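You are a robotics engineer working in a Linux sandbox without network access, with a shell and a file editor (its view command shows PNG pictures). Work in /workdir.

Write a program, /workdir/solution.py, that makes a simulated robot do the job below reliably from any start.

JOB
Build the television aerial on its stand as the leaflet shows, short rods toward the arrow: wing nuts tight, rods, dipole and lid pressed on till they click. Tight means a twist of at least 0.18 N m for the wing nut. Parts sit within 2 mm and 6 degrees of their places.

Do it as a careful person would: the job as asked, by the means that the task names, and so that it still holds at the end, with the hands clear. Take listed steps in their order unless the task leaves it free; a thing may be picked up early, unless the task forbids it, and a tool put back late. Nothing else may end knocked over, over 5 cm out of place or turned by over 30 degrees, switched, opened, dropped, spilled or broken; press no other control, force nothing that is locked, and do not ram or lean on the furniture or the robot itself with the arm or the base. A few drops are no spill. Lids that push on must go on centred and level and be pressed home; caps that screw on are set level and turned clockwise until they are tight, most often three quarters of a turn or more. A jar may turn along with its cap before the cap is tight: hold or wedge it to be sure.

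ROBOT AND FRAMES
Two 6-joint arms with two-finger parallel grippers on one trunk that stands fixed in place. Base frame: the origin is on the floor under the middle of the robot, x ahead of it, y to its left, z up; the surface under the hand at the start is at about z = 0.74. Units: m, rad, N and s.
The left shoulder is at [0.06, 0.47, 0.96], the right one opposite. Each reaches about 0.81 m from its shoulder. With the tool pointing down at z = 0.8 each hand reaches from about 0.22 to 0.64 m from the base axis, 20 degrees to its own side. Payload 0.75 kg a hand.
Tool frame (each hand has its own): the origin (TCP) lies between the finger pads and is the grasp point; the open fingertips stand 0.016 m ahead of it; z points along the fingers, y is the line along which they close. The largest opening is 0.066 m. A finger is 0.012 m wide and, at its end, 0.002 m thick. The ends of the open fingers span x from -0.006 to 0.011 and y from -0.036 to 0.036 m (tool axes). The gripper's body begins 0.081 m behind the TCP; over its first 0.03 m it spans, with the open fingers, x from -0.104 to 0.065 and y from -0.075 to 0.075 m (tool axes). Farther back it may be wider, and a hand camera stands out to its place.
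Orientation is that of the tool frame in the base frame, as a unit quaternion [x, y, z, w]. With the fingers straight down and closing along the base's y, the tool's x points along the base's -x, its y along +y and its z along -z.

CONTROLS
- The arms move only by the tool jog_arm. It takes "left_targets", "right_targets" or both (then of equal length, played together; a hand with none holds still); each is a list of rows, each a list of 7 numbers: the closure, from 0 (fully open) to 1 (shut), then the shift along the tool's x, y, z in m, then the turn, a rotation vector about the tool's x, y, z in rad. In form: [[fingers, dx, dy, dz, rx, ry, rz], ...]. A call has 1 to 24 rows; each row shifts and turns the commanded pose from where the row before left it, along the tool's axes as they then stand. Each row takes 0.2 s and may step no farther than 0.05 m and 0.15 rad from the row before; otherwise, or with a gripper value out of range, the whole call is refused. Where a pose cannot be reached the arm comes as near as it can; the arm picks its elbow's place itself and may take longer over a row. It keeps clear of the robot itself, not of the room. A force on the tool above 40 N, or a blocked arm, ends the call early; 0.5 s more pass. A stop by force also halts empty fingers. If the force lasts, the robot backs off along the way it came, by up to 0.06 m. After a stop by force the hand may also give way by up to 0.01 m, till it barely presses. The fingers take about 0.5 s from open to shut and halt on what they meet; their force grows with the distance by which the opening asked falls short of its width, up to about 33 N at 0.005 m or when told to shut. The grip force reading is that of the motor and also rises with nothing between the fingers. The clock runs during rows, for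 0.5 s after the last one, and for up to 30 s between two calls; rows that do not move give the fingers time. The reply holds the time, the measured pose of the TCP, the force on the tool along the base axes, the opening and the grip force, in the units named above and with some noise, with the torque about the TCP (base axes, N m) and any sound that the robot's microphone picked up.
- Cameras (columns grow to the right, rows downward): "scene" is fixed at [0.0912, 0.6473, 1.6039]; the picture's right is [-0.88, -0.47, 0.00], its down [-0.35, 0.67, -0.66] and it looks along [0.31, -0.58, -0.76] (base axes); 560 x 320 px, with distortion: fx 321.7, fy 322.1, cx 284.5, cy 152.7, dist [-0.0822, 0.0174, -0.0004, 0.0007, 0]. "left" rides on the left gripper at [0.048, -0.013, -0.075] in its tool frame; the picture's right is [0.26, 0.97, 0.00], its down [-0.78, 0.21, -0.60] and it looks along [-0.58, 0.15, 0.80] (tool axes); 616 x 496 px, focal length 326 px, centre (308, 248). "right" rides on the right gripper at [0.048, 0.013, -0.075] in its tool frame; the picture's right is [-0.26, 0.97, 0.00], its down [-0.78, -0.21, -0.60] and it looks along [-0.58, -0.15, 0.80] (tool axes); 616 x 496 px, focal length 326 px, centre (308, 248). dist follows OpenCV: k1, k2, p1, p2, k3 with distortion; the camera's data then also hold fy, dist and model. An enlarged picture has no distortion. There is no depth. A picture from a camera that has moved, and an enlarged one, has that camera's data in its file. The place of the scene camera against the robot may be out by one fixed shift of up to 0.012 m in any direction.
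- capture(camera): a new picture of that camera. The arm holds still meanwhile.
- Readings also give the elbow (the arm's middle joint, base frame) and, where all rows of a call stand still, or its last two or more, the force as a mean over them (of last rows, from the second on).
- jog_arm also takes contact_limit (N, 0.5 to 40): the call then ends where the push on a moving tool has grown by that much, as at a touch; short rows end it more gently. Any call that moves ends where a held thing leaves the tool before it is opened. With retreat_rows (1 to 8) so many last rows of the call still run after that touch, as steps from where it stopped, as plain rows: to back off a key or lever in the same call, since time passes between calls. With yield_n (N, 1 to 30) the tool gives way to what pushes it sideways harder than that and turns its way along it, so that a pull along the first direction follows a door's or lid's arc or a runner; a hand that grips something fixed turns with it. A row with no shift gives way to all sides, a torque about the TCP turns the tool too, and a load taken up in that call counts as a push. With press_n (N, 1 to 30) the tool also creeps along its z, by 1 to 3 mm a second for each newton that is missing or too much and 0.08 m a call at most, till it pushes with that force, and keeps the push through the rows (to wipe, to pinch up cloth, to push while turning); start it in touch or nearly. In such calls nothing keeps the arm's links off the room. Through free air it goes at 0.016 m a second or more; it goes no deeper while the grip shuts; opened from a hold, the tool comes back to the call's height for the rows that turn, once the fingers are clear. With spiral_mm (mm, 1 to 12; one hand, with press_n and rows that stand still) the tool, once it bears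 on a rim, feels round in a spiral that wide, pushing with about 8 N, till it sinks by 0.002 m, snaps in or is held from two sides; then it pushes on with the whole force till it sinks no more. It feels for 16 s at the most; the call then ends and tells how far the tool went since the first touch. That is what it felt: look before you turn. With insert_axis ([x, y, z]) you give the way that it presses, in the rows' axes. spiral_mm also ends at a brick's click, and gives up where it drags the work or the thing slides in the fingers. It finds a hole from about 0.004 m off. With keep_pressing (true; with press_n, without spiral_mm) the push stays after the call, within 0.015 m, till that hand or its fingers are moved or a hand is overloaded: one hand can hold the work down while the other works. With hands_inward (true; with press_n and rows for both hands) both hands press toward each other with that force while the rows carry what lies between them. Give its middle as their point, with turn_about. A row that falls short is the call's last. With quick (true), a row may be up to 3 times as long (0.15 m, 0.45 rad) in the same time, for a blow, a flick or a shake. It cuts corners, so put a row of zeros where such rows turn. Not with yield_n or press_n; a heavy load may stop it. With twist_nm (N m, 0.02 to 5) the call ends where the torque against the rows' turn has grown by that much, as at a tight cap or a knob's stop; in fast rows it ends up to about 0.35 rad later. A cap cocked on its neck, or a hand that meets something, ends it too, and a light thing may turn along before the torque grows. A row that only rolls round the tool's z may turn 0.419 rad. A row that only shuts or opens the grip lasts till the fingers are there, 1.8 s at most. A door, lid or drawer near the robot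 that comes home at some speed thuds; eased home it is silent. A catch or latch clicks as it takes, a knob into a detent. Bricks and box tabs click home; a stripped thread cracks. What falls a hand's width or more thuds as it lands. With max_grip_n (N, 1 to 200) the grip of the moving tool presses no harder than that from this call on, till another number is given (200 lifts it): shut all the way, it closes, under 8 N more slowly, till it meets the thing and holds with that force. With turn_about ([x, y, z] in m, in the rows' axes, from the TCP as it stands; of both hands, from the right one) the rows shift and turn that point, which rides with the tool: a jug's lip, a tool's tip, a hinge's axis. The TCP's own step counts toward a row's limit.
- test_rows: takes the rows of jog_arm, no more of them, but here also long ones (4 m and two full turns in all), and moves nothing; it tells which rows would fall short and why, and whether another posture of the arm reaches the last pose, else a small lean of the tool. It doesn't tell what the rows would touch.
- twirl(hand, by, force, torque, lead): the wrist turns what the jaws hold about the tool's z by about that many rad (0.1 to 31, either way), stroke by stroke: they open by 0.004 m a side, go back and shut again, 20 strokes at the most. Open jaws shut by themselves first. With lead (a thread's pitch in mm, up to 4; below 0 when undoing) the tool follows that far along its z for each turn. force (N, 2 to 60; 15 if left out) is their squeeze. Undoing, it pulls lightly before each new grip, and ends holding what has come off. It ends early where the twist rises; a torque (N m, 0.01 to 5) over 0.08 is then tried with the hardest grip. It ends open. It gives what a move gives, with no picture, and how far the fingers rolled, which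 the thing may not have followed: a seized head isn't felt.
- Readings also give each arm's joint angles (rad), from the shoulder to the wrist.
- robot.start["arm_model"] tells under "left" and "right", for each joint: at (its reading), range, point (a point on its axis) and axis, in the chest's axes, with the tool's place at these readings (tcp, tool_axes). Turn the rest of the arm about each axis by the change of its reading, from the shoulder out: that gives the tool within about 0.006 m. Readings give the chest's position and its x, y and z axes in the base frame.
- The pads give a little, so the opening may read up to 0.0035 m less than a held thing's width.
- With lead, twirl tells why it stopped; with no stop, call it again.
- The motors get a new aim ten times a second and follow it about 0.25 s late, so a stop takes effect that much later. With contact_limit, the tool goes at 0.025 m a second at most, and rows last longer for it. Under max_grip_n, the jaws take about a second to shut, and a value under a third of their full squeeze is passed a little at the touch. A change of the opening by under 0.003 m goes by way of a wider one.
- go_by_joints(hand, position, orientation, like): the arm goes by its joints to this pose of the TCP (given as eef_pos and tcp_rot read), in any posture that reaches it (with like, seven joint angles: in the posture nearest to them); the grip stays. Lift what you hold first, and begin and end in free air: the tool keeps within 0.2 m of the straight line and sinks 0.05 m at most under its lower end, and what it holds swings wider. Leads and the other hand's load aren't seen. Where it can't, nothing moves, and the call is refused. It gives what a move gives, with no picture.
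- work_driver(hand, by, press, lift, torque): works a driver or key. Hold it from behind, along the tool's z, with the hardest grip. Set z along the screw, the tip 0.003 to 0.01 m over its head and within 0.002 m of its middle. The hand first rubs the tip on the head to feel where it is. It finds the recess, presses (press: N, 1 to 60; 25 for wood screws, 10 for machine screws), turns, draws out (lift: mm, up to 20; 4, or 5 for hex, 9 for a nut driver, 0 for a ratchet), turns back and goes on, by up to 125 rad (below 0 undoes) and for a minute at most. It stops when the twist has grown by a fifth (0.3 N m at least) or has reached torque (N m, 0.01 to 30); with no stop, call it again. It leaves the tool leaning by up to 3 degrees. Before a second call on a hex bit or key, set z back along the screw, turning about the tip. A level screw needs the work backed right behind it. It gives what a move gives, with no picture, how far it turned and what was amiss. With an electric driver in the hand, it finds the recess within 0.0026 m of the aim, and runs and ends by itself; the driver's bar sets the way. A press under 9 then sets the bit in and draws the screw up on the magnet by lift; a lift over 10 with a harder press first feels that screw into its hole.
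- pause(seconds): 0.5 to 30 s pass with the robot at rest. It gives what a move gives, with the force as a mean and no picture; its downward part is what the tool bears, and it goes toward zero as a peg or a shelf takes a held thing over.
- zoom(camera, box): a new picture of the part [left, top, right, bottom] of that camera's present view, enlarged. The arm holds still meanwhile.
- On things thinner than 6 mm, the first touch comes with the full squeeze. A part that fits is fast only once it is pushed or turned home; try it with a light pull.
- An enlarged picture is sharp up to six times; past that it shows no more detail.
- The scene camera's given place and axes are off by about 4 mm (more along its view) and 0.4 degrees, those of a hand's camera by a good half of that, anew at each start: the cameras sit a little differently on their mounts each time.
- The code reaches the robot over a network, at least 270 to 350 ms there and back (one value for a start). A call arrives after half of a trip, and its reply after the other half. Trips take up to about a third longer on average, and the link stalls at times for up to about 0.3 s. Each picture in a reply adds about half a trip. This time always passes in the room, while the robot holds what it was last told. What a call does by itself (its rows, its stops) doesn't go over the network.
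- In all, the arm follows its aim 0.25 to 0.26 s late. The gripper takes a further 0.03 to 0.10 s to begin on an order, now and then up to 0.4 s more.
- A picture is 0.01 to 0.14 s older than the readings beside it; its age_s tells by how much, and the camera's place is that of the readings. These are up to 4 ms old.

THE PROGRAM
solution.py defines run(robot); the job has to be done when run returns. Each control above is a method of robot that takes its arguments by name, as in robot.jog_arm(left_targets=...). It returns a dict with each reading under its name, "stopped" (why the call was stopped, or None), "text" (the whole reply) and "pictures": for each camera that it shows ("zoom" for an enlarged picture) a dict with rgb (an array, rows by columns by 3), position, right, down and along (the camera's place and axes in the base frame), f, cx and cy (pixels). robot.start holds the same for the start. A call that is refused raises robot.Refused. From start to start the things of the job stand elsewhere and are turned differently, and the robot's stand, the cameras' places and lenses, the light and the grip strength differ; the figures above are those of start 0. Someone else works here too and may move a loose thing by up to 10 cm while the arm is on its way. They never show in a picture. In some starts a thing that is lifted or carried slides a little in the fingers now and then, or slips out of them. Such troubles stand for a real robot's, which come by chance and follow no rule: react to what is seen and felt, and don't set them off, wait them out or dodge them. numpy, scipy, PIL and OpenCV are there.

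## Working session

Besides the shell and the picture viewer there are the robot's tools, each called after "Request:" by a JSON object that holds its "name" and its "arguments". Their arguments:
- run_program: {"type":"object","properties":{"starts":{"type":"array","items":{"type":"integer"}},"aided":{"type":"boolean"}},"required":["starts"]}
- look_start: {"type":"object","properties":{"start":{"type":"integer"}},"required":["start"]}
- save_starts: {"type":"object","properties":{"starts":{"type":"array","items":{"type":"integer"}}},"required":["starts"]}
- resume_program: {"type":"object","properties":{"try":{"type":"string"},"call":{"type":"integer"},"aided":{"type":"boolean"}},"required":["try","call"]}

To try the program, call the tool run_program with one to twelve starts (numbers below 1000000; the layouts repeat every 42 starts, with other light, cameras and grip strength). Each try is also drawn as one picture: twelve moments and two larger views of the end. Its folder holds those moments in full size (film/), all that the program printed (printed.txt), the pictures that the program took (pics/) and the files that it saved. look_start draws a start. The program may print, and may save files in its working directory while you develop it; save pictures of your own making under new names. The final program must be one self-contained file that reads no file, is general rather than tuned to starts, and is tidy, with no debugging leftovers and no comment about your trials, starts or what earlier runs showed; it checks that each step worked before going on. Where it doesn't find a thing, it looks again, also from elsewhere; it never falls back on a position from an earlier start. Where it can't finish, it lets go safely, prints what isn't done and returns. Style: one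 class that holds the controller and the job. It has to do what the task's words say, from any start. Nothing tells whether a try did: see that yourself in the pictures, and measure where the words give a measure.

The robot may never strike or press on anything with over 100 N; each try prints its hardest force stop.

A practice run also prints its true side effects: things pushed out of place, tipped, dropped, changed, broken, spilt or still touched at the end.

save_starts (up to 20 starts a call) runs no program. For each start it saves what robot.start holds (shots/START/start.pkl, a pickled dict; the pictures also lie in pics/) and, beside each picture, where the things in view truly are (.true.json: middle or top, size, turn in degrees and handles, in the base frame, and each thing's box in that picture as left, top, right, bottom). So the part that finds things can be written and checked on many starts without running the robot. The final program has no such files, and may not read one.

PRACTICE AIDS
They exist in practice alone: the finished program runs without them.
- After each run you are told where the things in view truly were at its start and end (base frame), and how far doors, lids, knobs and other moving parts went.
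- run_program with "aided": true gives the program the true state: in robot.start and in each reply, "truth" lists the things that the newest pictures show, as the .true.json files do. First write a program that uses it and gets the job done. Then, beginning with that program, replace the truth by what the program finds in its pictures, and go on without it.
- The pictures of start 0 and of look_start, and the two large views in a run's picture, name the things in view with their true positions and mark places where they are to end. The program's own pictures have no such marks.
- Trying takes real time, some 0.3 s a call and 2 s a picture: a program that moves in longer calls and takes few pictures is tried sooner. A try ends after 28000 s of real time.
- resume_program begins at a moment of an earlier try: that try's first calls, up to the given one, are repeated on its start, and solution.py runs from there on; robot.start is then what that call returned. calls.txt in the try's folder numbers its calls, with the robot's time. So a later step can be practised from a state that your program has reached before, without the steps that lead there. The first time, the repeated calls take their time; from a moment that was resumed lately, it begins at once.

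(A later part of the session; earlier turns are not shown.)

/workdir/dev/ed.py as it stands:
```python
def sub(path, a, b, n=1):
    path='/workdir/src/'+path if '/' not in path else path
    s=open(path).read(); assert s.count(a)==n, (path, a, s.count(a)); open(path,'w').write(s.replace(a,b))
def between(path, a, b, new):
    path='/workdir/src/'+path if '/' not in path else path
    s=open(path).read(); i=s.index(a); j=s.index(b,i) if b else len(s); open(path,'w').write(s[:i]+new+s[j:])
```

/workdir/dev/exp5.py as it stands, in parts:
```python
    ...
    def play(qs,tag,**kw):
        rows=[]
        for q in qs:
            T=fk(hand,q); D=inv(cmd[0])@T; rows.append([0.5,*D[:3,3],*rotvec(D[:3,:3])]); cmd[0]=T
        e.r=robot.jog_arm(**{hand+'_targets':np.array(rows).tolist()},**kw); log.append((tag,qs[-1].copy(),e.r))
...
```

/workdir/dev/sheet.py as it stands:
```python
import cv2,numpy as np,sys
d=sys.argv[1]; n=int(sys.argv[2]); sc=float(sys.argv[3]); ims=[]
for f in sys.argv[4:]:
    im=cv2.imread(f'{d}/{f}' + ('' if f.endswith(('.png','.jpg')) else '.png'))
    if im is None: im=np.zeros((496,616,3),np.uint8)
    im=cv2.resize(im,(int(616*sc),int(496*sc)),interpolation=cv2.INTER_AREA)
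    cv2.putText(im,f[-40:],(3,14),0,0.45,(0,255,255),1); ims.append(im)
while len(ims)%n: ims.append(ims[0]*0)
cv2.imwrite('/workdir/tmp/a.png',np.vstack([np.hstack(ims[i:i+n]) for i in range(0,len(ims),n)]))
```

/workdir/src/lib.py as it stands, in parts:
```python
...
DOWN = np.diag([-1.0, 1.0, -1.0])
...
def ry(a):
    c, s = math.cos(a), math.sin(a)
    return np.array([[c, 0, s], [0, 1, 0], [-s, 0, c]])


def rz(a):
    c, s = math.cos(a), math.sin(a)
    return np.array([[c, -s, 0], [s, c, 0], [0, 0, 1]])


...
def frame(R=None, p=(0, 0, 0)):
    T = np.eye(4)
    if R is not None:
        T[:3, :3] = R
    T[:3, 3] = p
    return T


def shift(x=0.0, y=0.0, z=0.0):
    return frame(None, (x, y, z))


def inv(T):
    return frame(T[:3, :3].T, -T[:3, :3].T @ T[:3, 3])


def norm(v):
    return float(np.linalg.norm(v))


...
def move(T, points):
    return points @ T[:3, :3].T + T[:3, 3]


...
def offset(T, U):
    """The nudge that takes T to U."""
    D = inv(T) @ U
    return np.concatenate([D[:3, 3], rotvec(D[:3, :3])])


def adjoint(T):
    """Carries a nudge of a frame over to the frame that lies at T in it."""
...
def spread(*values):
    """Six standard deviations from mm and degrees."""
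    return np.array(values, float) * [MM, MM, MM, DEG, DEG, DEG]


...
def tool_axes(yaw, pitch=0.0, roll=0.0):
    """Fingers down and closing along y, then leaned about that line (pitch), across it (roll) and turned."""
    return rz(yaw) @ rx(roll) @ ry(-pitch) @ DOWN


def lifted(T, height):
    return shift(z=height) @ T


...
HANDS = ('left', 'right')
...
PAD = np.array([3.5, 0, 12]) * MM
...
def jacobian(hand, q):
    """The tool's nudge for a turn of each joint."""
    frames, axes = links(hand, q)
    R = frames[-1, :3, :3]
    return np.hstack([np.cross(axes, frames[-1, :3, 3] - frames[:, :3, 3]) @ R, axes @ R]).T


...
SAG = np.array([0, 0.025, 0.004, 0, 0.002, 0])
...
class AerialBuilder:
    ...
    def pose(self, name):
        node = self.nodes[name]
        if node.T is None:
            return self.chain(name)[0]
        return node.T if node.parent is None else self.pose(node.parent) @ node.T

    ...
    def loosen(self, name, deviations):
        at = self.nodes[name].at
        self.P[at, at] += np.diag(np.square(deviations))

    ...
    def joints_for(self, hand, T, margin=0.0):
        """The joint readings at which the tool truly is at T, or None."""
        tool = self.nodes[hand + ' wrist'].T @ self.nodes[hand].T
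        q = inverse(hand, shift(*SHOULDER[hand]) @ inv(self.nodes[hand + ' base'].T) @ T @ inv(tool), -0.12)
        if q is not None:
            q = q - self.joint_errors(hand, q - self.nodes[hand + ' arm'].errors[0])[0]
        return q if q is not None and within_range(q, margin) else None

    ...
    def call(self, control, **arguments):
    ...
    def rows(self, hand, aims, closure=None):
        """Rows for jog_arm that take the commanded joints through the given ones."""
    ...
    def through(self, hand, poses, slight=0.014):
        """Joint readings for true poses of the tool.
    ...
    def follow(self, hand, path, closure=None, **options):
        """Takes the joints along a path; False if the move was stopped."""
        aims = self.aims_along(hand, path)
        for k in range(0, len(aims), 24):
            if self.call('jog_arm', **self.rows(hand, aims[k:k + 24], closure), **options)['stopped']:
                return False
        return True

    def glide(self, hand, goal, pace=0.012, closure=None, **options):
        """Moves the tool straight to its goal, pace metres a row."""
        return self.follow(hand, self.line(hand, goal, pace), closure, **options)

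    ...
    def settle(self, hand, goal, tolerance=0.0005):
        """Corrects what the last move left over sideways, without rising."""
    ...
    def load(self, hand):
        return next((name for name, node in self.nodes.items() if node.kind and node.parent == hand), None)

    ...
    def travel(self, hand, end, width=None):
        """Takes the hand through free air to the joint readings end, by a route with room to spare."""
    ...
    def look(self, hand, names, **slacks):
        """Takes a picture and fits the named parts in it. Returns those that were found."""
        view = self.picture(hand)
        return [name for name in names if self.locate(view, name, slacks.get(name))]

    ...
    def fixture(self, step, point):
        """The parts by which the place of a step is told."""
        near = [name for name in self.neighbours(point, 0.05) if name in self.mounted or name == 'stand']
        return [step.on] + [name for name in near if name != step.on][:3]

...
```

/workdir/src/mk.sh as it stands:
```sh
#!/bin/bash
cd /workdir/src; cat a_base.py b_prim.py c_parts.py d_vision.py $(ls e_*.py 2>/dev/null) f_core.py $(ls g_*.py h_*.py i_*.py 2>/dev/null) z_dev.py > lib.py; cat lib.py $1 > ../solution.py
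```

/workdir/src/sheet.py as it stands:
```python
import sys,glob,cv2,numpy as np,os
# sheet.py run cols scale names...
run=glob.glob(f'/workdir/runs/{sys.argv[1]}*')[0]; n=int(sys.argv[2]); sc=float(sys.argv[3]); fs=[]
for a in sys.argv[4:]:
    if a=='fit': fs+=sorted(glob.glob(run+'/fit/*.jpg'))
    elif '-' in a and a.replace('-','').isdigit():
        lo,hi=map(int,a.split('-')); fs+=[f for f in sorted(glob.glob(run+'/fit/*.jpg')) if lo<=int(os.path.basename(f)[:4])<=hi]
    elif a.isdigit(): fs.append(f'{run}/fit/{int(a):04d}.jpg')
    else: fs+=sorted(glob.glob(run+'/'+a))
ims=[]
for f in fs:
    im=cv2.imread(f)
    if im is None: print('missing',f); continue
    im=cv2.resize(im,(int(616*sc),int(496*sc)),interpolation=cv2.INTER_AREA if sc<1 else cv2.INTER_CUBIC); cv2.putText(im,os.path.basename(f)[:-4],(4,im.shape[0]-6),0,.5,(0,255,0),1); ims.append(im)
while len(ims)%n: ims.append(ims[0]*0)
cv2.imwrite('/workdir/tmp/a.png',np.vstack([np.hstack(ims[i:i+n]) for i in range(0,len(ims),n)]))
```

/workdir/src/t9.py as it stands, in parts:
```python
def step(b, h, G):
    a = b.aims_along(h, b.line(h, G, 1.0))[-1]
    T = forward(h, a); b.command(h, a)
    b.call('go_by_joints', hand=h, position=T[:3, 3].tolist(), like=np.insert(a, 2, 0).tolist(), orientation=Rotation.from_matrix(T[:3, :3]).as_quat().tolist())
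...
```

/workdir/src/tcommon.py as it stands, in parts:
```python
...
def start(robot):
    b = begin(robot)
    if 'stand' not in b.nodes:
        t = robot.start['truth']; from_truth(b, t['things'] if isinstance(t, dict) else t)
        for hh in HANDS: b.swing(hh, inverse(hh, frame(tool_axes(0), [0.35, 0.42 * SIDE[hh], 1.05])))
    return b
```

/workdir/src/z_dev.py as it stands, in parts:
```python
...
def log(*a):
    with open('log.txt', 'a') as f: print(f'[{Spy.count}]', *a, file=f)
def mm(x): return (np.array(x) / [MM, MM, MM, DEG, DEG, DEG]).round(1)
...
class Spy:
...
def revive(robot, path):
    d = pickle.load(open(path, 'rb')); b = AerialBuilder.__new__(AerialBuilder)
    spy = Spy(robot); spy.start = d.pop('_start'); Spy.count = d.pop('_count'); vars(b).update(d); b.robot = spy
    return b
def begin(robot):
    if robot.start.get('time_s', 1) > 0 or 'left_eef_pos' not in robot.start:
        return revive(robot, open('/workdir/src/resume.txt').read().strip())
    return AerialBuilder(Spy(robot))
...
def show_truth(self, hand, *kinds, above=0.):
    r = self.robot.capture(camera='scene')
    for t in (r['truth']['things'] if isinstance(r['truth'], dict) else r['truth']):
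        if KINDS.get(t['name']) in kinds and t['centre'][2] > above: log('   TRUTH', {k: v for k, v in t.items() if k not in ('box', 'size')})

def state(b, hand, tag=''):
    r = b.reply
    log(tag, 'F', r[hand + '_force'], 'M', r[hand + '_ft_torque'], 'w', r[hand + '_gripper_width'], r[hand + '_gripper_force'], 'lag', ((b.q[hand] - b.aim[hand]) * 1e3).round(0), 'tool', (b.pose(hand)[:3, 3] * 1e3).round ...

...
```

```bash
cd /workdir; awk '/CHECKPOINT set nut 3/{f=1} f' runs/028_start3/log.txt | grep -v "travel\|  spot\|tighten twist" | cut -c1-230 | head -60; grep -n "^45[2-9] \|^46[0-3] " runs/028_start3/trace.txt | cut -c1-250; rm -f tmp/a.png; python src/sheet.py 028_start3 3 0.9 161-168 451-476
```

```text
[449] CHECKPOINT set nut 3 t 1371.0 cpu 428
[449] SCREW nut 3 right cost 1.6 room 2.3 lean 15
[451]   fit boom ok score 0.65 odd 0.4 share 0.32 away [ 0.3 -0.9  0.   0.  -0.1  0. ]
[451]   fit stand ok score 0.34 odd 1.3 share 0.49 away [-0.6  0.   0.2  0.   0.3  0. ]
[451]   fit clamp ok score 0.41 odd 1.4 share 0.74 away [ 0.1 -0.3  0.2  0.1 -0.  -0. ]
[451]   fit nut 3 ok score 0.46 odd 6.7 share 1.00 away [ -0.3  -0.2   5.1   0.4   0.1 -17.3]
[451]   fit nut 3 BAD score 0.12 odd 3.0 share 0.97 away [ -0.4  -0.4  -0.5   0.3  -0.3 -16.3]
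[451]   fit nut 3 BAD score 0.05 odd 0.7 share 0.91 away [-0.2 -0.2 -1.2 -0.2  0.2  2.2]
[451]   fit nut 3 BAD score 0.08 odd 2.8 share 1.00 away [  0.3  -0.6  -0.5   0.5   0.1 -12.3]
[451]   fit nut 3 BAD score 0.12 odd 1.4 share 0.92 away [-0.2  0.4 -1.1 -0.5 -0.1  5.6]
[451]   fit nut 3 BAD score 0.14 odd 1.6 share 0.93 away [ 0.1  0.5 -1.3 -0.4  0.3  5.8]
[451]   fit nut 3 ok score 0.46 odd 3.1 share 1.00 away [ -0.2  -0.3   1.8   0.4  -0.  -17.3]
[451]   fit nut 3 BAD score 0.22 odd 1.0 share 1.00 away [-0.4 -0.1  1.7  0.1  0.1  0.4]
[451]   fit nut 3 BAD score 0.20 odd 3.2 share 1.00 away [ -0.4   0.1   1.8   0.4   0.  -17. ]
[451]   fit nut 3 BAD score 0.20 odd 2.9 share 1.00 away [-0.   0.4  1.3 -0.3  0.2 16.9]
[451]   fit nut 3 BAD score 0.21 odd 0.9 share 1.00 away [ 0.1  0.3  1.5 -0.1 -0.2  1.2]
[451]   fit nut 3 ok score 0.47 odd 2.1 share 1.00 away [ 0.1  0.3  1.6 -0.4 -0.3 12.7]
[451]   fit nut 3 ok score 0.47 odd 2.1 share 1.00 away [ 0.1  0.3  1.6 -0.4 -0.3 12.7]
[451] NUT nut 3 6.1 False
[452]    TRUTH {'name': 'wing nut', 'centre': [0.457, -0.027, 0.85], 'yaw': -179.0, 'tilt': 151, 'foot_top_z': [0.833, 0.867]}
[452]    TRUTH {'name': 'wing nut', 'centre': [0.46, 0.0, 0.865], 'yaw': 73.0, 'tilt': 0, 'foot_top_z': [0.856, 0.875]}
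[454]   fit boom ok score 0.67 odd 0.3 share 0.38 away [ 0.1  0.1 -0.1 -0.   0.   0. ]
[454]   fit stand ok score 0.44 odd 4.9 share 0.41 away [-0.4  0.2  0.2  0.   0.3 -0.3]
[454]   fit clamp ok score 0.45 odd 3.2 share 0.57 away [ 0.1 -0.3 -0.   0.2 -0.  -0. ]
[454]   fit nut 3 ok score 0.46 odd 0.3 share 1.00 away [ 0.1  0.  -0.1  0.2 -0.1 -0. ]
[455]    settle [ 0.5  0.4 -0.6] [ 0.2 -0.3 -0.1]
[458] stroke 0 twist 0.11 off [ -1.7   4.5   3.2  -0.5  -0.6 106.7] F [-0.7, 2.1, 5.4] M [-0.15, -0.03, 0.09] w 0.0184 2.5 lag [  3.   2. -21.   3.  10. -13.] tool [454.4  -3.2 872.4]
[459]    TRUTH {'name': 'wing nut', 'centre': [0.46, 0.0, 0.865], 'yaw': -6.0, 'tilt': 0, 'foot_top_z': [0.856, 0.875]}
[461] stroke 1 twist 0.07 off [ -1.5   3.2   3.3  -0.4  -0.6 107.1] F [1.0, 2.6, 2.6] M [-0.13, -0.03, 0.05] w 0.0186 2.2 lag [  2.   2. -22.   2.  11.  -1.] tool [455.4  -4.1 872.2]
[463]    reply jog_arm stopped in row 11 (right hand): the held thing left the tool; the commanded pose is now the measured one ['stopped in row 11 (right hand): the held thing left the tool; the commanded pose is now the measured
[463] stroke 2 twist 0.00 off [-0.9  3.5  4.  -0.4 -0.6 98.9] F [0.8, 0.0, 0.7] M [-0.13, 0.07, 0.0] w 0.0177 0.0 lag [0. 0. 0. 0. 0. 0.] tool [454.8  -4.3 871.4]
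[476]   fit boom ok score 0.77 odd 0.3 share 0.33 away [-0.6  0.2  0.1  0.  -0.  -0.1]
[476]   fit stand ok score 0.38 odd 0.6 share 0.50 away [-0.2  0.1 -0.1  0.1  0.1 -0.1]
[476]   fit clamp ok score 0.37 odd 18.3 share 0.69 away [-0.7 -0.6  0.5  0.2 -0.3  0.1]
[476]   fit nut 3 BAD score 0.14 odd 1.8 share 0.91 away [-0.  -0.1 -2.4 -0.9 -0.4  0.1]
[476]   fit nut 3 ok score 0.49 odd 5.6 share 1.00 away [-0.2  0.3  2.8  0.7 -0.2 21.9]
[476]   fit nut 3 ok score 0.50 odd 2.6 share 1.00 away [-0.   0.4  2.8  0.7 -0.2 -7.9]
[476]   fit nut 3 BAD score 0.16 odd 6.0 share 0.90 away [  0.3  -0.8  -1.7  -0.4  -0.6 -19.7]
[476]   fit nut 3 BAD score 0.23 odd 2.6 share 1.00 away [  0.1   0.1   3.   -0.2   0.  -12.7]
[476]   fit nut 3 BAD score 0.13 odd 2.6 share 0.92 away [-0.3  0.2 -2.4 -0.  -0.4 13.2]
[476]   fit nut 3 BAD score 0.24 odd 1.2 share 1.00 away [ 0.1 -0.2  0.   0.8 -0.3 -6. ]
[476]   fit nut 3 ok score 0.49 odd 4.4 share 1.00 away [-0.2  0.3 -0.6  0.8 -0.2 22. ]
[476]   fit nut 3 ok score 0.49 odd 1.4 share 1.00 away [-0.   0.3 -0.6  0.7 -0.2 -7.9]
[476]   fit nut 3 BAD score 0.24 odd 1.8 share 1.00 away [-0.1  0.1 -0.5 -0.3 -0.1 14.9]
[476]   fit nut 3 BAD score 0.23 odd 1.1 share 1.00 away [ -0.    0.   -0.4  -0.2   0.1 -12. ]
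[476]   fit nut 3 BAD score 0.19 odd 0.8 share 1.00 away [-0.2  0.2  0.  -0.4 -0.3  6.7]
[476]   fit nut 3 ok score 0.50 odd 2.6 share 1.00 away [-0.   0.4  2.8  0.7 -0.2 -7.9]
[476] NUT nut 3 3.8 False
[477]    TRUTH {'name': 'wing nut', 'centre': [0.46, 0.0, 0.864], 'yaw': -38.0, 'tilt': 0, 'foot_top_z': [0.855, 0.874]}
[479]   fit boom ok score 0.75 odd 2.2 share 0.37 away [ 0.4  0.4 -0.1 -0.1  0.1 -0. ]
[479]   fit stand ok score 0.41 odd 4.3 share 0.40 away [-0.4  0.2  0.   0.   0.4 -0.1]
[479]   fit clamp ok score 0.47 odd 18.3 share 0.57 away [-0.6 -0.5  0.4  0.2 -0.3  0. ]
[479]   fit nut 3 ok score 0.47 odd 0.3 share 1.00 away [ 0.  -0.   0.2  0.1  0.1 -0.1]
[480]    settle [0.2 0.6 0. ] [ 0.1 -0.1  0.1]
[483] stroke 0 twist 0.11 off [ -2.2   4.8   3.2  -0.5  -1.1 106.6] F [3.9, 6.8, 8.0] M [-0.07, -0.1, 0.08] w 0.0193 4.1 lag [  5. -11.  -1.   5. -11. -24.] tool [454.1  -2.2 872.6]
[484]    TRUTH {'name': 'wing nut', 'centre': [0.461, 0.001, 0.864], 'yaw': -175.0, 'tilt': 0, 'foot_top_z': [0.854, 0.873]}
[486] stroke 1 twist 0.07 off [ -3.1 -18.1  -1.9   0.3  -3.1 108.1] F [12.4, 1.2, 6.3] M [-0.2, 0.09, 0.06] w 0.0173 0.0 lag [-25. -14. -11. -21.  -8. -18.] tool [472.6 -15.9 877.2]
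[488]    reply jog_arm stopped in row 11 (right hand): the torque grew by the amount asked; the commanded pose is now the measured one ['stopped in row 11 (right hand): the torque grew by the amount asked; the commanded pose is no
[488] stroke 2 twist -0.03 off [  6.4 -12.4   3.1   2.   -0.8 102.1] F [-6.1, -5.4, 0.6] M [0.05, -0.01, -0.03] w 0.0198 6.3 lag [0. 0. 0. 0. 0. 0.] tool [463.2 -18.9 870. ]
[498]   fit boom ok score 0.33 odd 9.3 share 0.41 away [-0.9 -3.1 -0.3 -0.1  0.2 -0.7]
452:452 capture {'camera': 'scene'} None
453:453 jog_arm {'right_targets': 3} 1380.2 [0.4561, -0.0115, 0.8882] [0.815, 0.813, 0.0, 0.901, 0.141, 1.178, -0.033] [1.0, -0.2, 1.8] [-0.04, 0.12, 0.03] 0.0387
454:454 capture {'camera': 'right'} None None None None None None
455:455 jog_arm {'right_targets': 1} 1382.0 [0.4586, -0.0088, 0.8809] [0.815, 0.838, 0.0, 0.878, 0.143, 1.178, -0.028] [-6.2, -6.7, -0.5] [-0.09, 0.12, 0.03] 0.0387
456:456 jog_arm {'right_targets': 1} 1383.1 [0.4608, -0.0084, 0.8757] [0.815, 0.841, 0.0, 0.894, 0.138, 1.148, -0.028] [1.3, 2.3, 1.2] [-0.08, 0.11, 0.0] 0.0387
457:457 jog_arm {'right_targets': 2} 1384.3 [0.4604, -0.0085, 0.874] [0.815, 0.843, 0.0, 0.895, 0.14, 1.148, -0.339] [-4.0, -5.2, 0.7] [0.04, -0.1, 0.02] 0.0387
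458:458 jog_arm {'right_targets': 7, 'twist_nm': 0.3} 1386.7 [0.4574, -0.0046, 0.8731] [0.822, 0.843, 0.0, 0.897, 0.141, 1.138, 1.841] [-0.7, 2.1, 5.4] [-0.15, -0.03, 0.09] 0.0184
459:459 capture {'camera': 'scene'} None
460:460 jog_arm {'right_targets': 11} 1390.5 [0.4588, -0.0076, 0.8717] [0.819, 0.845, 0.0, 0.899, 0.136, 1.143, -1.885] [-3.5, -3.0, 0.2] [0.07, -0.02, -0.01] 0.0394
461:461 jog_arm {'right_targets': 11, 'twist_nm': 0.3} 1394.2 [0.4583, -0.0055, 0.8728] [0.82, 0.843, 0.0, 0.897, 0.14, 1.14, 1.847] [1.0, 2.6, 2.6] [-0.13, -0.03, 0.05] 0.0186
462:462 jog_arm {'right_targets': 11} 1397.5 [0.4592, -0.0078, 0.8722] [0.819, 0.845, 0.0, 0.897, 0.134, 1.143, -1.902] [2.8, 2.0, 2.2] [-0.09, 0.16, 0.0] 0.0396
463:463 jog_arm {'right_targets': 11, 'twist_nm': 0.3} 1401.4 [0.4579, -0.0056, 0.8721] [0.82, 0.843, 0.0, 0.901, 0.141, 1.136, 1.703] [0.8, 0.0, 0.7] [-0.13, 0.07, 0.0] 0.0177
```

View /workdir/tmp/a.png

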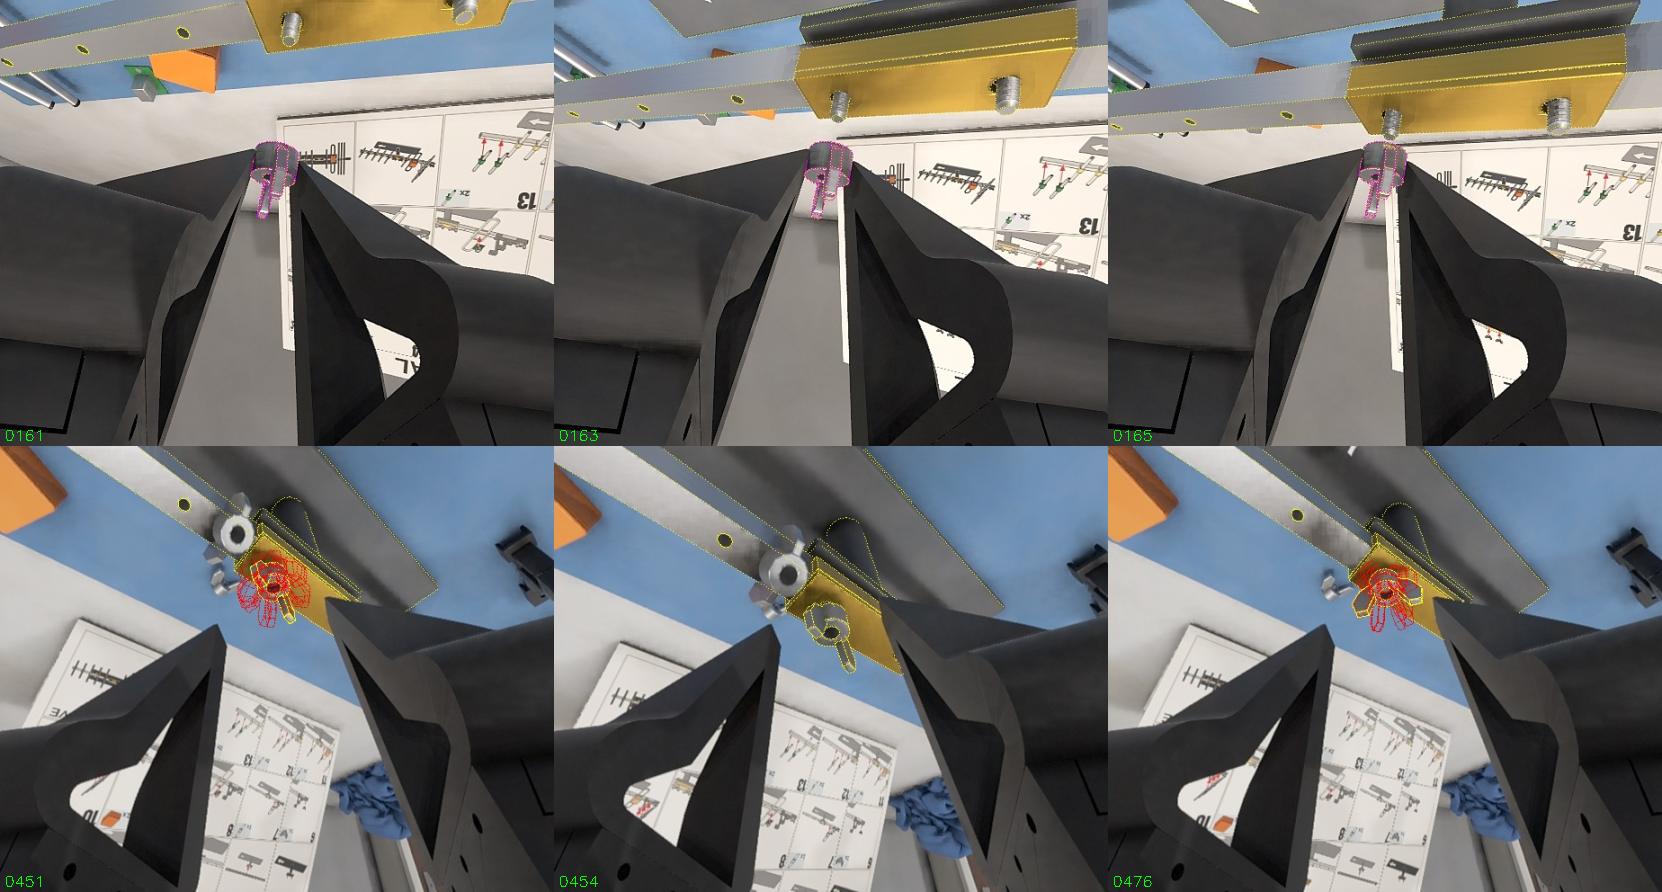

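```bash
cd /workdir; cat > src/t13.py <<'E'
def spiral(b, hand, goal, radius, turns=2):
    angles = np.linspace(0, 2 * np.pi * turns, 8 * turns + 1)
    steps = [radius * min(1, 0.3 + 0.9 * a / angles[-1]) * np.array([np.cos(a), np.sin(a), 0]) for a in angles] + [np.zeros(3)]
    return b.follow(hand, b.through(hand, [shift(*s) @ goal for s in steps], np.inf))
def run(robot):
    b = begin(robot); rng = np.random.default_rng(1)
    hand = next(h for h in HANDS if b.load(h)); name = b.load(hand); step = b.steps[len(b.mounted)]
    seat = min(step.seats, key=lambda s: norm(offset(b.pose(step.on) @ s, b.pose(name))[3:]))
    where = lambda: mm(offset(b.pose(step.on) @ seat, b.pose(name)))
    others = b.fixture(step, (b.pose(step.on) @ seat)[:3, 3])
    try:
      for trial in range(12):
        e = [0, 0.0015, 0.003][trial // 2 % 3] * rz(rng.uniform(0, 6.28))[:, 0]
        goal = lambda h: shift(*e) @ lifted(b.pose(step.on) @ seat, h) @ inv(b.nodes[name].T)
        log('TRIAL', trial, 'builtin' if trial % 2 else 'own', (e * 1e3).round(1))
        b.glide(hand, goal(step.first + 0.008)); b.loosen('stand', spread(1, 1, .2, .05, .05, .3)); b.look(hand, [name] + others, **{name: spread(3, 3, 3, 5, 5, 5)})
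        b.glide(hand, goal(step.first + 0.003)); b.settle(hand, goal(step.first + 0.003), 0.001); t0 = b.reply['time_s']
        if trial % 2:
            b.call('jog_arm', **b.rows(hand, [b.aim[hand]] * 3), press_n=6, spiral_mm=4, insert_axis=(-b.pose(hand)[2, :3]).round(3).tolist()); state(b, hand, f'spiral {where()}')
            b.aim[hand] = b.q[hand] - SAG; log(b.reply['text'][:0]); 
            b.call('jog_arm', **{hand + '_targets': [[b.closure[hand], 0, 0, 0, 0, 0, 0]]}); state(b, hand, f'after {where()}')
        else:
            b.glide(hand, goal(step.first - 0.002)); state(b, hand, f'touch {where()}')
            spiral(b, hand, goal(step.first - 0.0025), 0.003); state(b, hand, f'spiral {where()}')
            b.glide(hand, goal(step.first - 0.005)); state(b, hand, f'down {where()}')
        log('   took', round(b.reply['time_s'] - t0, 1)); show_truth(b, hand, step.kind, 'stand', above=0.8)
        b.glide(hand, lifted(b.pose(hand), step.first + 0.004 - offset(b.pose(step.on) @ seat, b.pose(name))[2]))
    except Exception:
        log(traceback.format_exc()); print(traceback.format_exc()[-400:])
E
./src/mk.sh t13.py; python - <<'E'
exec(open('/workdir/dev/ed.py').read())
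between('z_dev.py','def begin(robot):','def true_pose','''def begin(robot):
    if robot.start.get('time_s', 1) > 0 or 'left_eef_pos' not in robot.start:
        paths = open('/workdir/src/resume.txt').read().strip().split('\\n')
        gap = lambda p: abs(pickle.load(open(p, 'rb'))['reply']['time_s'] - robot.start.get('time_s', 0))
        return revive(robot, min(paths, key=gap))
    return AerialBuilder(Spy(robot))
''')
E
./src/mk.sh t13.py; ls runs/028_start2/state/0069* runs/028_start3/state/0168* | sed 's#^#/workdir/#' > src/resume.txt; cat src/resume.txt; sed -n 68,71p runs/028_start2/calls.txt | cut -c1-100
```

```text
/workdir/runs/028_start2/state/0069_hover boom.pkl
/workdir/runs/028_start3/state/0168_hover nut 1.pkl
68 211.4 s jog_arm
69 212.5 s jog_arm
70 213.5 s jog_arm
71 216.2 s jog_arm
```

Request:
{"name": "resume_program", "arguments": {"try": "028_start2", "call": 69, "aided": true}}

```text
start 2: the program ran to its end; ended at 398 s after 113 calls; force stops 0; side effects: uhf boom is still touched; picture: runs/029_start2/film.png
truly, at the start (base frame, m): aerial stand middle [0.46, 0.115, 0.803], turned -90.0 degrees; aerial boom middle [0.285, 0.113, 0.761], turned -90.0 degrees; boom clamp middle [0.337, 0.207, 0.753], turned -95.0 degrees; reflector bracket middle [0.355, 0.33, 0.793], turned -90.0 degrees; balun board middle [0.585, 0.104, 0.757], turned -14.0 degrees; wing nut middle [0.542, 0.171, 0.756], turned -105.0 degrees; wing nut middle [0.588, 0.338, 0.756], turned 28.0 degrees; wing nut middle [0.416, 0.372, 0.756], turned 33.0 degrees; folded dipole middle [0.355, -0.03, 0.761], turned 0.0 degrees; dipole lid middle [0.578, -0.057, 0.759], turned -175.0 degrees; reflector rod middle [0.406, 0.58, 0.751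], turned -90.0 degrees; reflector rod middle [0.466, 0.525, 0.758], turned 96.0 degrees; reflector rod middle [0.445, 0.441, 0.758], turned -90.0 degrees; long director rod middle [0.34, -0.211, 0.758], turned -90.0 degrees; long director rod middle [0.614, -0.214, 0.751], turned -3.0 degrees; medium director rod middle [0.36, -0.251, 0.758], turned -94.0 degrees
truly, at the end (base frame, m): aerial stand middle [0.461, 0.115, 0.803], turned -90.0 degrees; aerial boom middle [0.46, 0.113, 0.861], turned -90.0 degrees; boom clamp middle [0.337, 0.207, 0.753], turned -95.0 degrees; reflector bracket middle [0.355, 0.33, 0.793], turned -90.0 degrees; balun board middle [0.585, 0.104, 0.757], turned -14.0 degrees; wing nut middle [0.542, 0.171, 0.756], turned -105.0 degrees; wing nut middle [0.588, 0.338, 0.756], turned 28.0 degrees; wing nut middle [0.416, 0.372, 0.756], turned 33.0 degrees; folded dipole middle [0.355, -0.03, 0.761], turned 0.0 degrees; dipole lid middle [0.527, -0.281, 0.759], turned -60.0 degrees; reflector rod middle [0.406, 0.58, 0.751], turned -90.0 degrees; reflector rod middle [0.466, 0.525, 0.758], turned 96.0 degrees; reflector rod middle [0.445, 0.441, 0.758], turned -90.0 degrees; long director rod middle [0.34, -0.211, 0.758], turned -90.0 degrees; long director rod middle [0.614, -0.214, 0.751], turned -3.0 degrees; medium director rod middle [0.36, -0.251, 0.758], turned -94.0 degrees
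```

```bash
cd /workdir; grep -v "  fit \|  wide \|settle" runs/029_start2/log.txt | sed "s/'name': 'aerial //; s/'foot_top_z.*//; s/ M \[[^]]*\] w [0-9. ]*//" | cut -c1-250
```

```text
[69] TRIAL 0 own [-0. -0.  0.]
[74] touch [-0.6  0.9 27.9  1.2 -0.9  0. ] F [6.8, -5.9, 0.6]lag [ 1. 25.  1.  2.  2. -3.] tool [462.2 115.2 880.8]
[75] spiral [ 2.4  2.6 28.3  2.1 -1.8  0.1] F [4.4, -4.1, 1.6]lag [-2. 19.  2. -1. -9. -0.] tool [463.6 112.5 881.2]
[76] down [ 2.   1.4 27.4  0.2 -0.4  0.2] F [-4.7, 4.0, 6.8]lag [  1. -23.  -7.   0.   1.   7.] tool [463.  112.4 880.2]
[76]    took 6.8
[77]    TRUTH {stand', 'centre': [0.46, 0.115, 0.803], 'yaw': -90.0, 'tilt': 0, 
[77]    TRUTH {boom', 'centre': [0.463, 0.111, 0.873], 'yaw': -90.0, 'tilt': 3, 
[78] TRIAL 1 builtin [ 0. -0.  0.]
[85]    reply jog_arm stopped in row 3 (left hand): it sank and bears again, or is held from two sides; the commanded pose is now the measured one ['the left tool went since the first touch: [0.005, -0.0022, -0.0273]', 'stopped in row 3 (left hand): 
[85] spiral [ 5.9 11.1  0.5  3.3 -2.4 -1. ] F [-2.9, 2.3, 5.7]lag [0. 0. 0. 0. 0. 0.] tool [471.7 109.5 853.2]
[85] 
[86] after [ 5.9 11.1  0.5  3.3 -2.4 -1. ] F [-1.3, 1.3, 1.6]lag [ 0. 25.  4.  0.  2.  0.] tool [471.7 109.5 853.2]
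[86]    took 8.4
[87]    TRUTH {stand', 'centre': [0.46, 0.115, 0.803], 'yaw': -90.0, 'tilt': 0, 
[87]    TRUTH {boom', 'centre': [0.472, 0.107, 0.847], 'yaw': -91.0, 'tilt': 5, 
[88] TRIAL 2 own [0.9 1.2 0. ]
[95] touch [ 1.   3.3 27.8  0.3 -0.6 -0.4] F [-6.0, 4.7, 0.5]lag [-1. 12.  8. -0. -3.  1.] tool [464.8 113.4 879.9]
[96] spiral [ 0.5  2.4 27.2  0.7 -0.6  0.2] F [-2.5, 1.3, 7.6]lag [ -1.   5.   6.   2. -10.  -1.] tool [463.8 113.9 879.4]
[97] down [ 0.5  2.4 27.2  1.  -0.9  0.2] F [5.1, -6.4, 15.3]lag [  2.  -1. -14.   3.   4.   8.] tool [463.7 114.1 879.3]
[97]    took 6.8
[98]    TRUTH {stand', 'centre': [0.46, 0.115, 0.803], 'yaw': -90.0, 'tilt': 0, 
[98]    TRUTH {boom', 'centre': [0.464, 0.111, 0.873], 'yaw': -90.0, 'tilt': 3, 
[99] TRIAL 3 builtin [ 1.4 -0.5  0. ]
[104]    reply jog_arm stopped in row 3 (left hand): it sank and bears again, or is held from two sides; the commanded pose is now the measured one ['the left tool went since the first touch: [0.0089, 0.0, -0.0271]', 'stopped in row 3 (left hand): it
[104] spiral [ 0.6 10.8  0.6  0.9 -1.1  0. ] F [-2.5, 0.9, 4.1]lag [0. 0. 0. 0. 0. 0.] tool [471.9 114.2 852.5]
[104] 
[105] after [ 0.6 10.8  0.6  0.9 -1.1  0. ] F [-0.9, 0.1, 0.9]lag [ 0. 25.  4.  0.  2.  0.] tool [471.9 114.2 852.5]
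[105]    took 12.5
[106]    TRUTH {stand', 'centre': [0.46, 0.115, 0.803], 'yaw': -90.0, 'tilt': 0, 
[106]    TRUTH {boom', 'centre': [0.472, 0.111, 0.846], 'yaw': -90.0, 'tilt': 3, 
[107] TRIAL 4 own [-1.1  2.8  0. ]
[112] touch [-2.8  0.4 27.2  0.8 -0.7  0. ] F [1.3, -1.0, 13.7]lag [ -5.  10. -12.   2.  17.  -7.] tool [461.6 117.3 878.9]
[113] spiral [-0.6  1.1 27.   1.6 -1.3  0.3] F [1.8, -0.7, 13.0]lag [-4.  4. -3. -1. -1. -2.] tool [462.1 115.3 878.7]
[114] down [-0.7  0.7 27.3  0.8 -0.7  0.3] F [-3.4, 2.4, 9.9]lag [ 2. -8. -1. -3. -7. 10.] tool [461.9 115.2 878.9]
[114]    took 6.7
[115]    TRUTH {stand', 'centre': [0.46, 0.115, 0.803], 'yaw': -90.0, 'tilt': 0, 
[115]    TRUTH {boom', 'centre': [0.462, 0.113, 0.873], 'yaw': -90.0, 'tilt': 2, 
[116] TRIAL 5 builtin [-2.7  1.4  0. ]
[122]    reply jog_arm stopped in row 3 (left hand): it sank and bears again, or is held from two sides; the commanded pose is now the measured one ['the left tool went since the first touch: [0.0003, -0.0003, -0.016]', 'stopped in row 3 (left hand):
[122] spiral [ 0.5 -1.2  1.3  0.6 -0.9  0.1] F [-0.9, 0.3, 5.7]lag [0. 0. 0. 0. 0. 0.] tool [460.1 114.1 852.7]
[122] 
[123] after [ 0.5 -1.2  1.3  0.6 -0.9  0.1] F [0.6, -0.7, 2.6]lag [ 0. 25.  4.  0.  2.  0.] tool [460.1 114.1 852.7]
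[123]    took 6.9
[124]    TRUTH {stand', 'centre': [0.46, 0.115, 0.803], 'yaw': -90.0, 'tilt': 0, 
[124]    TRUTH {boom', 'centre': [0.461, 0.111, 0.846], 'yaw': -90.0, 'tilt': 2, 
[125] TRIAL 6 own [ 0. -0.  0.]
[132] touch [ 0.3 -0.8 27.6  0.8 -0.8  0.2] F [4.8, -4.6, 0.0]lag [ 1. 49. -1.  3.  9.  4.] tool [460.1 114.2 879.1]
[133] spiral [ 2.6 -0.2 27.4  2.1 -1.5 -0.3] F [0.0, 1.6, -3.5]lag [ 3. 38. 15. -3. -7.  0.] tool [460.2 112.2 878.9]
[134] down [ 2.   1.5 27.4  0.3 -0.6  0. ] F [-6.4, 5.9, 8.2]lag [ 7. -7.  7.  1. -2.  3.] tool [462.5 112.5 878.9]
[134]    took 6.8
[135]    TRUTH {stand', 'centre': [0.46, 0.115, 0.803], 'yaw': -90.0, 'tilt': 0, 
[135]    TRUTH {boom', 'centre': [0.463, 0.11, 0.873], 'yaw': -90.0, 'tilt': 3, 
[136] TRIAL 7 builtin [-0.  0.  0.]
[142]    reply jog_arm stopped in row 3 (left hand): it sank and bears again, or is held from two sides; the commanded pose is now the measured one ['the left tool went since the first touch: [0.0082, -0.0037, -0.0271]', 'stopped in row 3 (left hand)
[142] spiral [ 6.  11.5  0.3  2.8 -2.4 -0.1] F [-0.4, 2.3, 3.1]lag [0. 0. 0. 0. 0. 0.] tool [472.1 109.4 851.8]
[142] 
[143] after [ 6.  11.5  0.3  2.8 -2.4 -0.1] F [-1.1, 0.5, 0.8]lag [ 0. 25.  4.  0.  2.  0.] tool [472.1 109.4 851.8]
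[143]    took 9.5
[144]    TRUTH {stand', 'centre': [0.46, 0.115, 0.803], 'yaw': -90.0, 'tilt': 0, 
[144]    TRUTH {boom', 'centre': [0.473, 0.106, 0.847], 'yaw': -90.0, 'tilt': 6, 
[145] TRIAL 8 own [-1.4 -0.5  0. ]
[150] touch [ 0.5 -1.1 26.9  0.  -0.3  0.1] F [2.9, -3.0, 2.0]lag [ 2. 50. -5. -4. 14.  6.] tool [460.1 114.3 877.8]
[151] spiral [ 2.7 -0.8 27.2  1.2 -0.8 -0.1] F [0.2, 0.7, -2.8]lag [ 1. 41. 12. -5. -4.  3.] tool [460.  112.3 878.1]
[152] down [ 2.3 -0.8 27.   0.3 -0.7 -0.4] F [-7.1, 5.2, 7.2]lag [ 6. -7. 10.  2. -4. -3.] tool [460.2 112.6 877.9]
[152]    took 6.9
[153]    TRUTH {stand', 'centre': [0.46, 0.115, 0.803], 'yaw': -90.0, 'tilt': 0, 
[153]    TRUTH {boom', 'centre': [0.461, 0.109, 0.873], 'yaw': -90.0, 'tilt': 3, 
[154] TRIAL 9 builtin [1.5 0.3 0. ]
[161]    reply jog_arm stopped in row 3 (left hand): it sank and bears again, or is held from two sides; the commanded pose is now the measured one ['the left tool went since the first touch: [0.0091, -0.0021, -0.0271]', 'stopped in row 3 (left hand)
[161] spiral [ 3.6 12.5  0.4  2.2 -2.2  0.4] F [-0.9, 1.4, 3.0]lag [0. 0. 0. 0. 0. 0.] tool [473.6 112.3 851.4]
[161] 
[162] after [ 3.6 12.5  0.4  2.2 -2.2  0.4] F [-0.4, -0.5, 0.6]lag [ 0. 25.  4.  0.  2.  0.] tool [473.6 112.3 851.4]
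[162]    took 9.7
[163]    TRUTH {stand', 'centre': [0.46, 0.115, 0.803], 'yaw': -90.0, 'tilt': 0, 
[163]    TRUTH {boom', 'centre': [0.474, 0.109, 0.847], 'yaw': -90.0, 'tilt': 5, 
[164] TRIAL 10 own [ 0.1 -3.   0. ]
[168] touch [ 2.8  0.7 27.6  0.7 -0.5  0.2] F [5.4, -5.2, -0.1]lag [ 3. 55. -7. -7.  9. 13.] tool [461.4 112.8 878.3]
[169] spiral [ 3.9 -1.1 28.4  1.5 -1.3 -0.1] F [-0.3, 1.2, -3.3]lag [ 1. 39. 17. -4. -5.  4.] tool [459.3 112.  879.1]
[170] down [ 4.2  2.  27.2  0.3 -0.2  0.1] F [-7.4, 5.6, 5.4]lag [ 6. -3.  4. -4.  6.  8.] tool [462.8 111.4 878. ]
[170]    took 6.8
[171]    TRUTH {stand', 'centre': [0.461, 0.115, 0.803], 'yaw': -90.0, 'tilt': 0, 
[171]    TRUTH {boom', 'centre': [0.464, 0.108, 0.873], 'yaw': -90.0, 'tilt': 5, 
[172] TRIAL 11 builtin [-2.9 -0.7  0. ]
[179]    reply jog_arm stopped in row 3 (left hand): it sank and bears again, or is held from two sides; the commanded pose is now the measured one ['the left tool went since the first touch: [0.0003, -0.0003, -0.0201]', 'stopped in row 3 (left hand)
[179] spiral [ 0.5 -1.5  0.4  0.4 -0.5  0.2] F [-1.8, 2.6, 4.0]lag [0. 0. 0. 0. 0. 0.] tool [459.7 115.4 851.1]
[179] 
[180] after [ 0.5 -1.5  0.4  0.4 -0.5  0.2] F [-0.8, 1.5, 2.9]lag [ 0. 25.  4.  0.  2.  0.] tool [459.7 115.4 851.1]
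[180]    took 7.6
[181]    TRUTH {stand', 'centre': [0.461, 0.115, 0.803], 'yaw': -90.0, 'tilt': 0, 
[181]    TRUTH {boom', 'centre': [0.46, 0.111, 0.847], 'yaw': -90.0, 'tilt': 5, 
```

```bash
cd /workdir; cat > src/t14.py <<'E'
def fine(b, hand, poses, free):
    T, q = b.pose(hand), b.q[hand]
    W = np.diag([1, 1, 1 if 1 in free else 0.01, 0.01, 0.01, 0.1]) @ adjoint(inv(frame(T[:3, :3]))) @ adjoint(shift(*PAD))
    J = (W @ jacobian(hand, q))[:, free]
    path = np.tile(q, (len(poses), 1))
    path[:, free] += np.linalg.lstsq(J, W @ np.array([offset(T, U) for U in poses]).T, rcond=None)[0].T
    return path
def run(robot):
    b = begin(robot); rng = np.random.default_rng(1); hand = 'left'
    try:
      for place, R in (((0.46, 0.115, 0.96), tool_axes(1.5)), ((0.51, 0.02, 0.96), rz(-0.75) @ ry(-0.35) @ DOWN @ rz(0.5)), ((0.46, 0.36, 0.96), tool_axes(0.))):
        G = frame(R, place); b.travel(hand, b.joints_for(hand, lifted(G, 0.03)), 0.02); log('POSE', b.q[hand])
        err = lambda U: (move(b.pose(hand), PAD) - move(U, PAD)) * 1e3
        for trial in range(6):
            b.glide(hand, lifted(G, 0.03)); b.glide(hand, lifted(G, 0.008)); out = [f'coarse {err(lifted(G, 0.008)).round(1)}']
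            if trial % 2:
                b.call('jog_arm', **b.rows(hand, [b.aim[hand] - b.play[hand] * [1, 0, 1, 0, 0, 0]])); out.append(f'centred {err(lifted(G, 0.008)).round(1)}')
            for k, (z, free) in enumerate(((0.005, [1, 3, 4, 5]), (0.005, [3, 4, 5]), (0.001, [1, 3, 4, 5]), (0.001, [3, 4, 5]), (0.001, [3, 4, 5]), (-0.003, [1, 3, 4, 5]))):
                U = shift(*(0.0015 * rz(rng.uniform(0, 6.3))[:, 0] * (k == 4))) @ lifted(G, z)
                q0 = b.q[hand].copy(); path = fine(b, hand, [U], free); b.follow(hand, path)
                out.append(f'{"down" if 1 in free else "side"} {err(U).round(1)}')
                print_dq = ((path[-1] - q0) * 1e3).round(1), ((b.q[hand] - path[-1]) * 1e3).round(1)
                with open('dq.txt', 'a') as f: print(trial % 2, k, *print_dq, ((b.q[hand] - b.aim[hand]) * 1e3).round(1), file=f)
            log(*out, 'tilt', mm(offset(G, b.pose(hand)))[3:])
    except Exception:
        log(traceback.format_exc()); print(traceback.format_exc()[-400:])
E
./src/mk.sh t14.py
```

```text
(no output)
```

Request:
{"name": "run_program", "arguments": {"starts": [2,6]}}

```text
start 2: the program ran to its end; ended at 65 s after 52 calls; force stops 0; side effects: none; picture: runs/030_start2/film.png
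truly, at the start (base frame, m): aerial stand middle [0.46, 0.115, 0.803], turned -90.0 degrees; aerial boom middle [0.285, 0.113, 0.761], turned -90.0 degrees; boom clamp middle [0.337, 0.207, 0.753], turned -95.0 degrees; reflector bracket middle [0.355, 0.33, 0.793], turned -90.0 degrees; balun board middle [0.585, 0.104, 0.757], turned -14.0 degrees; wing nut middle [0.542, 0.171, 0.756], turned -105.0 degrees; wing nut middle [0.588, 0.338, 0.756], turned 28.0 degrees; wing nut middle [0.416, 0.372, 0.756], turned 33.0 degrees; folded dipole middle [0.355, -0.03, 0.761], turned 0.0 degrees; dipole lid middle [0.578, -0.057, 0.759], turned -175.0 degrees; reflector rod middle [0.406, 0.58, 0.751], turned -90.0 degrees; reflector rod middle [0.466, 0.525, 0.758], turned 96.0 degrees; reflector rod middle [0.445, 0.441, 0.758], turned -90.0 degrees; long director rod middle [0.34, -0.211, 0.758], turned -90.0 degrees; long director rod middle [0.614, -0.214, 0.751], turned -3.0 degrees; medium director rod middle [0.36, -0.251, 0.758], turned -94.0 degrees
truly, at the end (base frame, m): aerial stand middle [0.46, 0.115, 0.803], turned -90.0 degrees; aerial boom middle [0.285, 0.113, 0.761], turned -90.0 degrees; boom clamp middle [0.337, 0.207, 0.753], turned -95.0 degrees; reflector bracket middle [0.355, 0.33, 0.793], turned -90.0 degrees; balun board middle [0.585, 0.104, 0.757], turned -14.0 degrees; wing nut middle [0.542, 0.171, 0.756], turned -105.0 degrees; wing nut middle [0.588, 0.338, 0.756], turned 28.0 degrees; wing nut middle [0.416, 0.372, 0.756], turned 33.0 degrees; folded dipole middle [0.355, -0.03, 0.761], turned 0.0 degrees; dipole lid middle [0.578, -0.057, 0.759], turned -175.0 degrees; reflector rod middle [0.406, 0.58, 0.751], turned -90.0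 degrees; reflector rod middle [0.466, 0.525, 0.758], turned 96.0 degrees; reflector rod middle [0.445, 0.441, 0.758], turned -90.0 degrees; long director rod middle [0.34, -0.211, 0.758], turned -90.0 degrees; long director rod middle [0.614, -0.214, 0.751], turned -3.0 degrees; medium director rod middle [0.36, -0.251, 0.758], turned -94.0 degrees
Traceback (most recent call last):
  File "solution.py", line 2028, in run
    G = frame(R, place); b.travel(hand, b.joints_for(hand, lifted(G, 0.03)), 0.02); log('POSE', b.q[hand])
                         ~~~~~~~~^^^^^^^^^^^^^^^^^^^^^^^^^^^^^^^^^^^^^^^^^^^^^^^^^
  File "solution.py", line 1444, in travel
    raise RuntimeError('the place is out of reach')
RuntimeError: the place is out of reach

start 6: the program ran to its end; ended at 64 s after 52 calls; force stops 0; side effects: none; picture: runs/030_start6/film.png
truly, at the start (base frame, m): aerial stand middle [0.505, 0.075, 0.803], turned -91.0 degrees; aerial boom middle [0.33, 0.075, 0.761], turned -91.0 degrees; boom clamp middle [0.627, 0.104, 0.753], turned -110.0 degrees; reflector bracket middle [0.402, 0.292, 0.793], turned -91.0 degrees; balun board middle [0.441, -0.345, 0.757], turned 117.0 degrees; wing nut middle [0.59, 0.247, 0.756], turned -15.0 degrees; wing nut middle [0.738, 0.305, 0.749], turned -164.0 degrees; wing nut middle [0.63, 0.202, 0.756], turned 0.0 degrees; folded dipole middle [0.399, -0.068, 0.761], turned -1.0 degrees; dipole lid middle [0.546, -0.142, 0.759], turned 129.0 degrees; reflector rod middle [0.564, 0.491, 0.758], turned 90.0 degrees; reflector rod middle [0.494, 0.449, 0.758], turned -91.0 degrees; reflector rod middle [0.494, 0.402, 0.758], turned -91.0 degrees; long director rod middle [0.382, -0.249,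 0.758], turned -91.0 degrees; long director rod middle [0.59, -0.423, 0.751], turned 83.0 degrees; medium director rod middle [0.412, -0.413, 0.751], turned 89.0 degrees
truly, at the end (base frame, m): aerial stand middle [0.505, 0.075, 0.803], turned -91.0 degrees; aerial boom middle [0.33, 0.075, 0.761], turned -91.0 degrees; boom clamp middle [0.627, 0.104, 0.753], turned -110.0 degrees; reflector bracket middle [0.402, 0.292, 0.793], turned -91.0 degrees; balun board middle [0.441, -0.345, 0.757], turned 117.0 degrees; wing nut middle [0.59, 0.247, 0.756], turned -15.0 degrees; wing nut middle [0.738, 0.305, 0.749], turned -164.0 degrees; wing nut middle [0.63, 0.202, 0.756], turned 0.0 degrees; folded dipole middle [0.399, -0.068, 0.761], turned -1.0 degrees; dipole lid middle [0.546, -0.142, 0.759], turned 129.0 degrees; reflector rod middle [0.564, 0.491, 0.758], turned 90.0 degrees; reflector rod middle [0.494, 0.449, 0.758], turned -91.0 degrees; reflector rod middle [0.494, 0.402, 0.758], turned -91.0 degrees; long director rod middle [0.382, -0.249, 0.758], turned -91.0 degrees; long director rod middle [0.59, -0.423, 0.751], turned 83.0 degrees; medium director rod middle [0.412, -0.413, 0.751], turned 89.0 degrees
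Traceback (most recent call last):
  File "solution.py", line 2028, in run
    G = frame(R, place); b.travel(hand, b.joints_for(hand, lifted(G, 0.03)), 0.02); log('POSE', b.q[hand])
                         ~~~~~~~~^^^^^^^^^^^^^^^^^^^^^^^^^^^^^^^^^^^^^^^^^^^^^^^^^
  File "solution.py", line 1444, in travel
    raise RuntimeError('the place is out of reach')
RuntimeError: the place is out of reach
```

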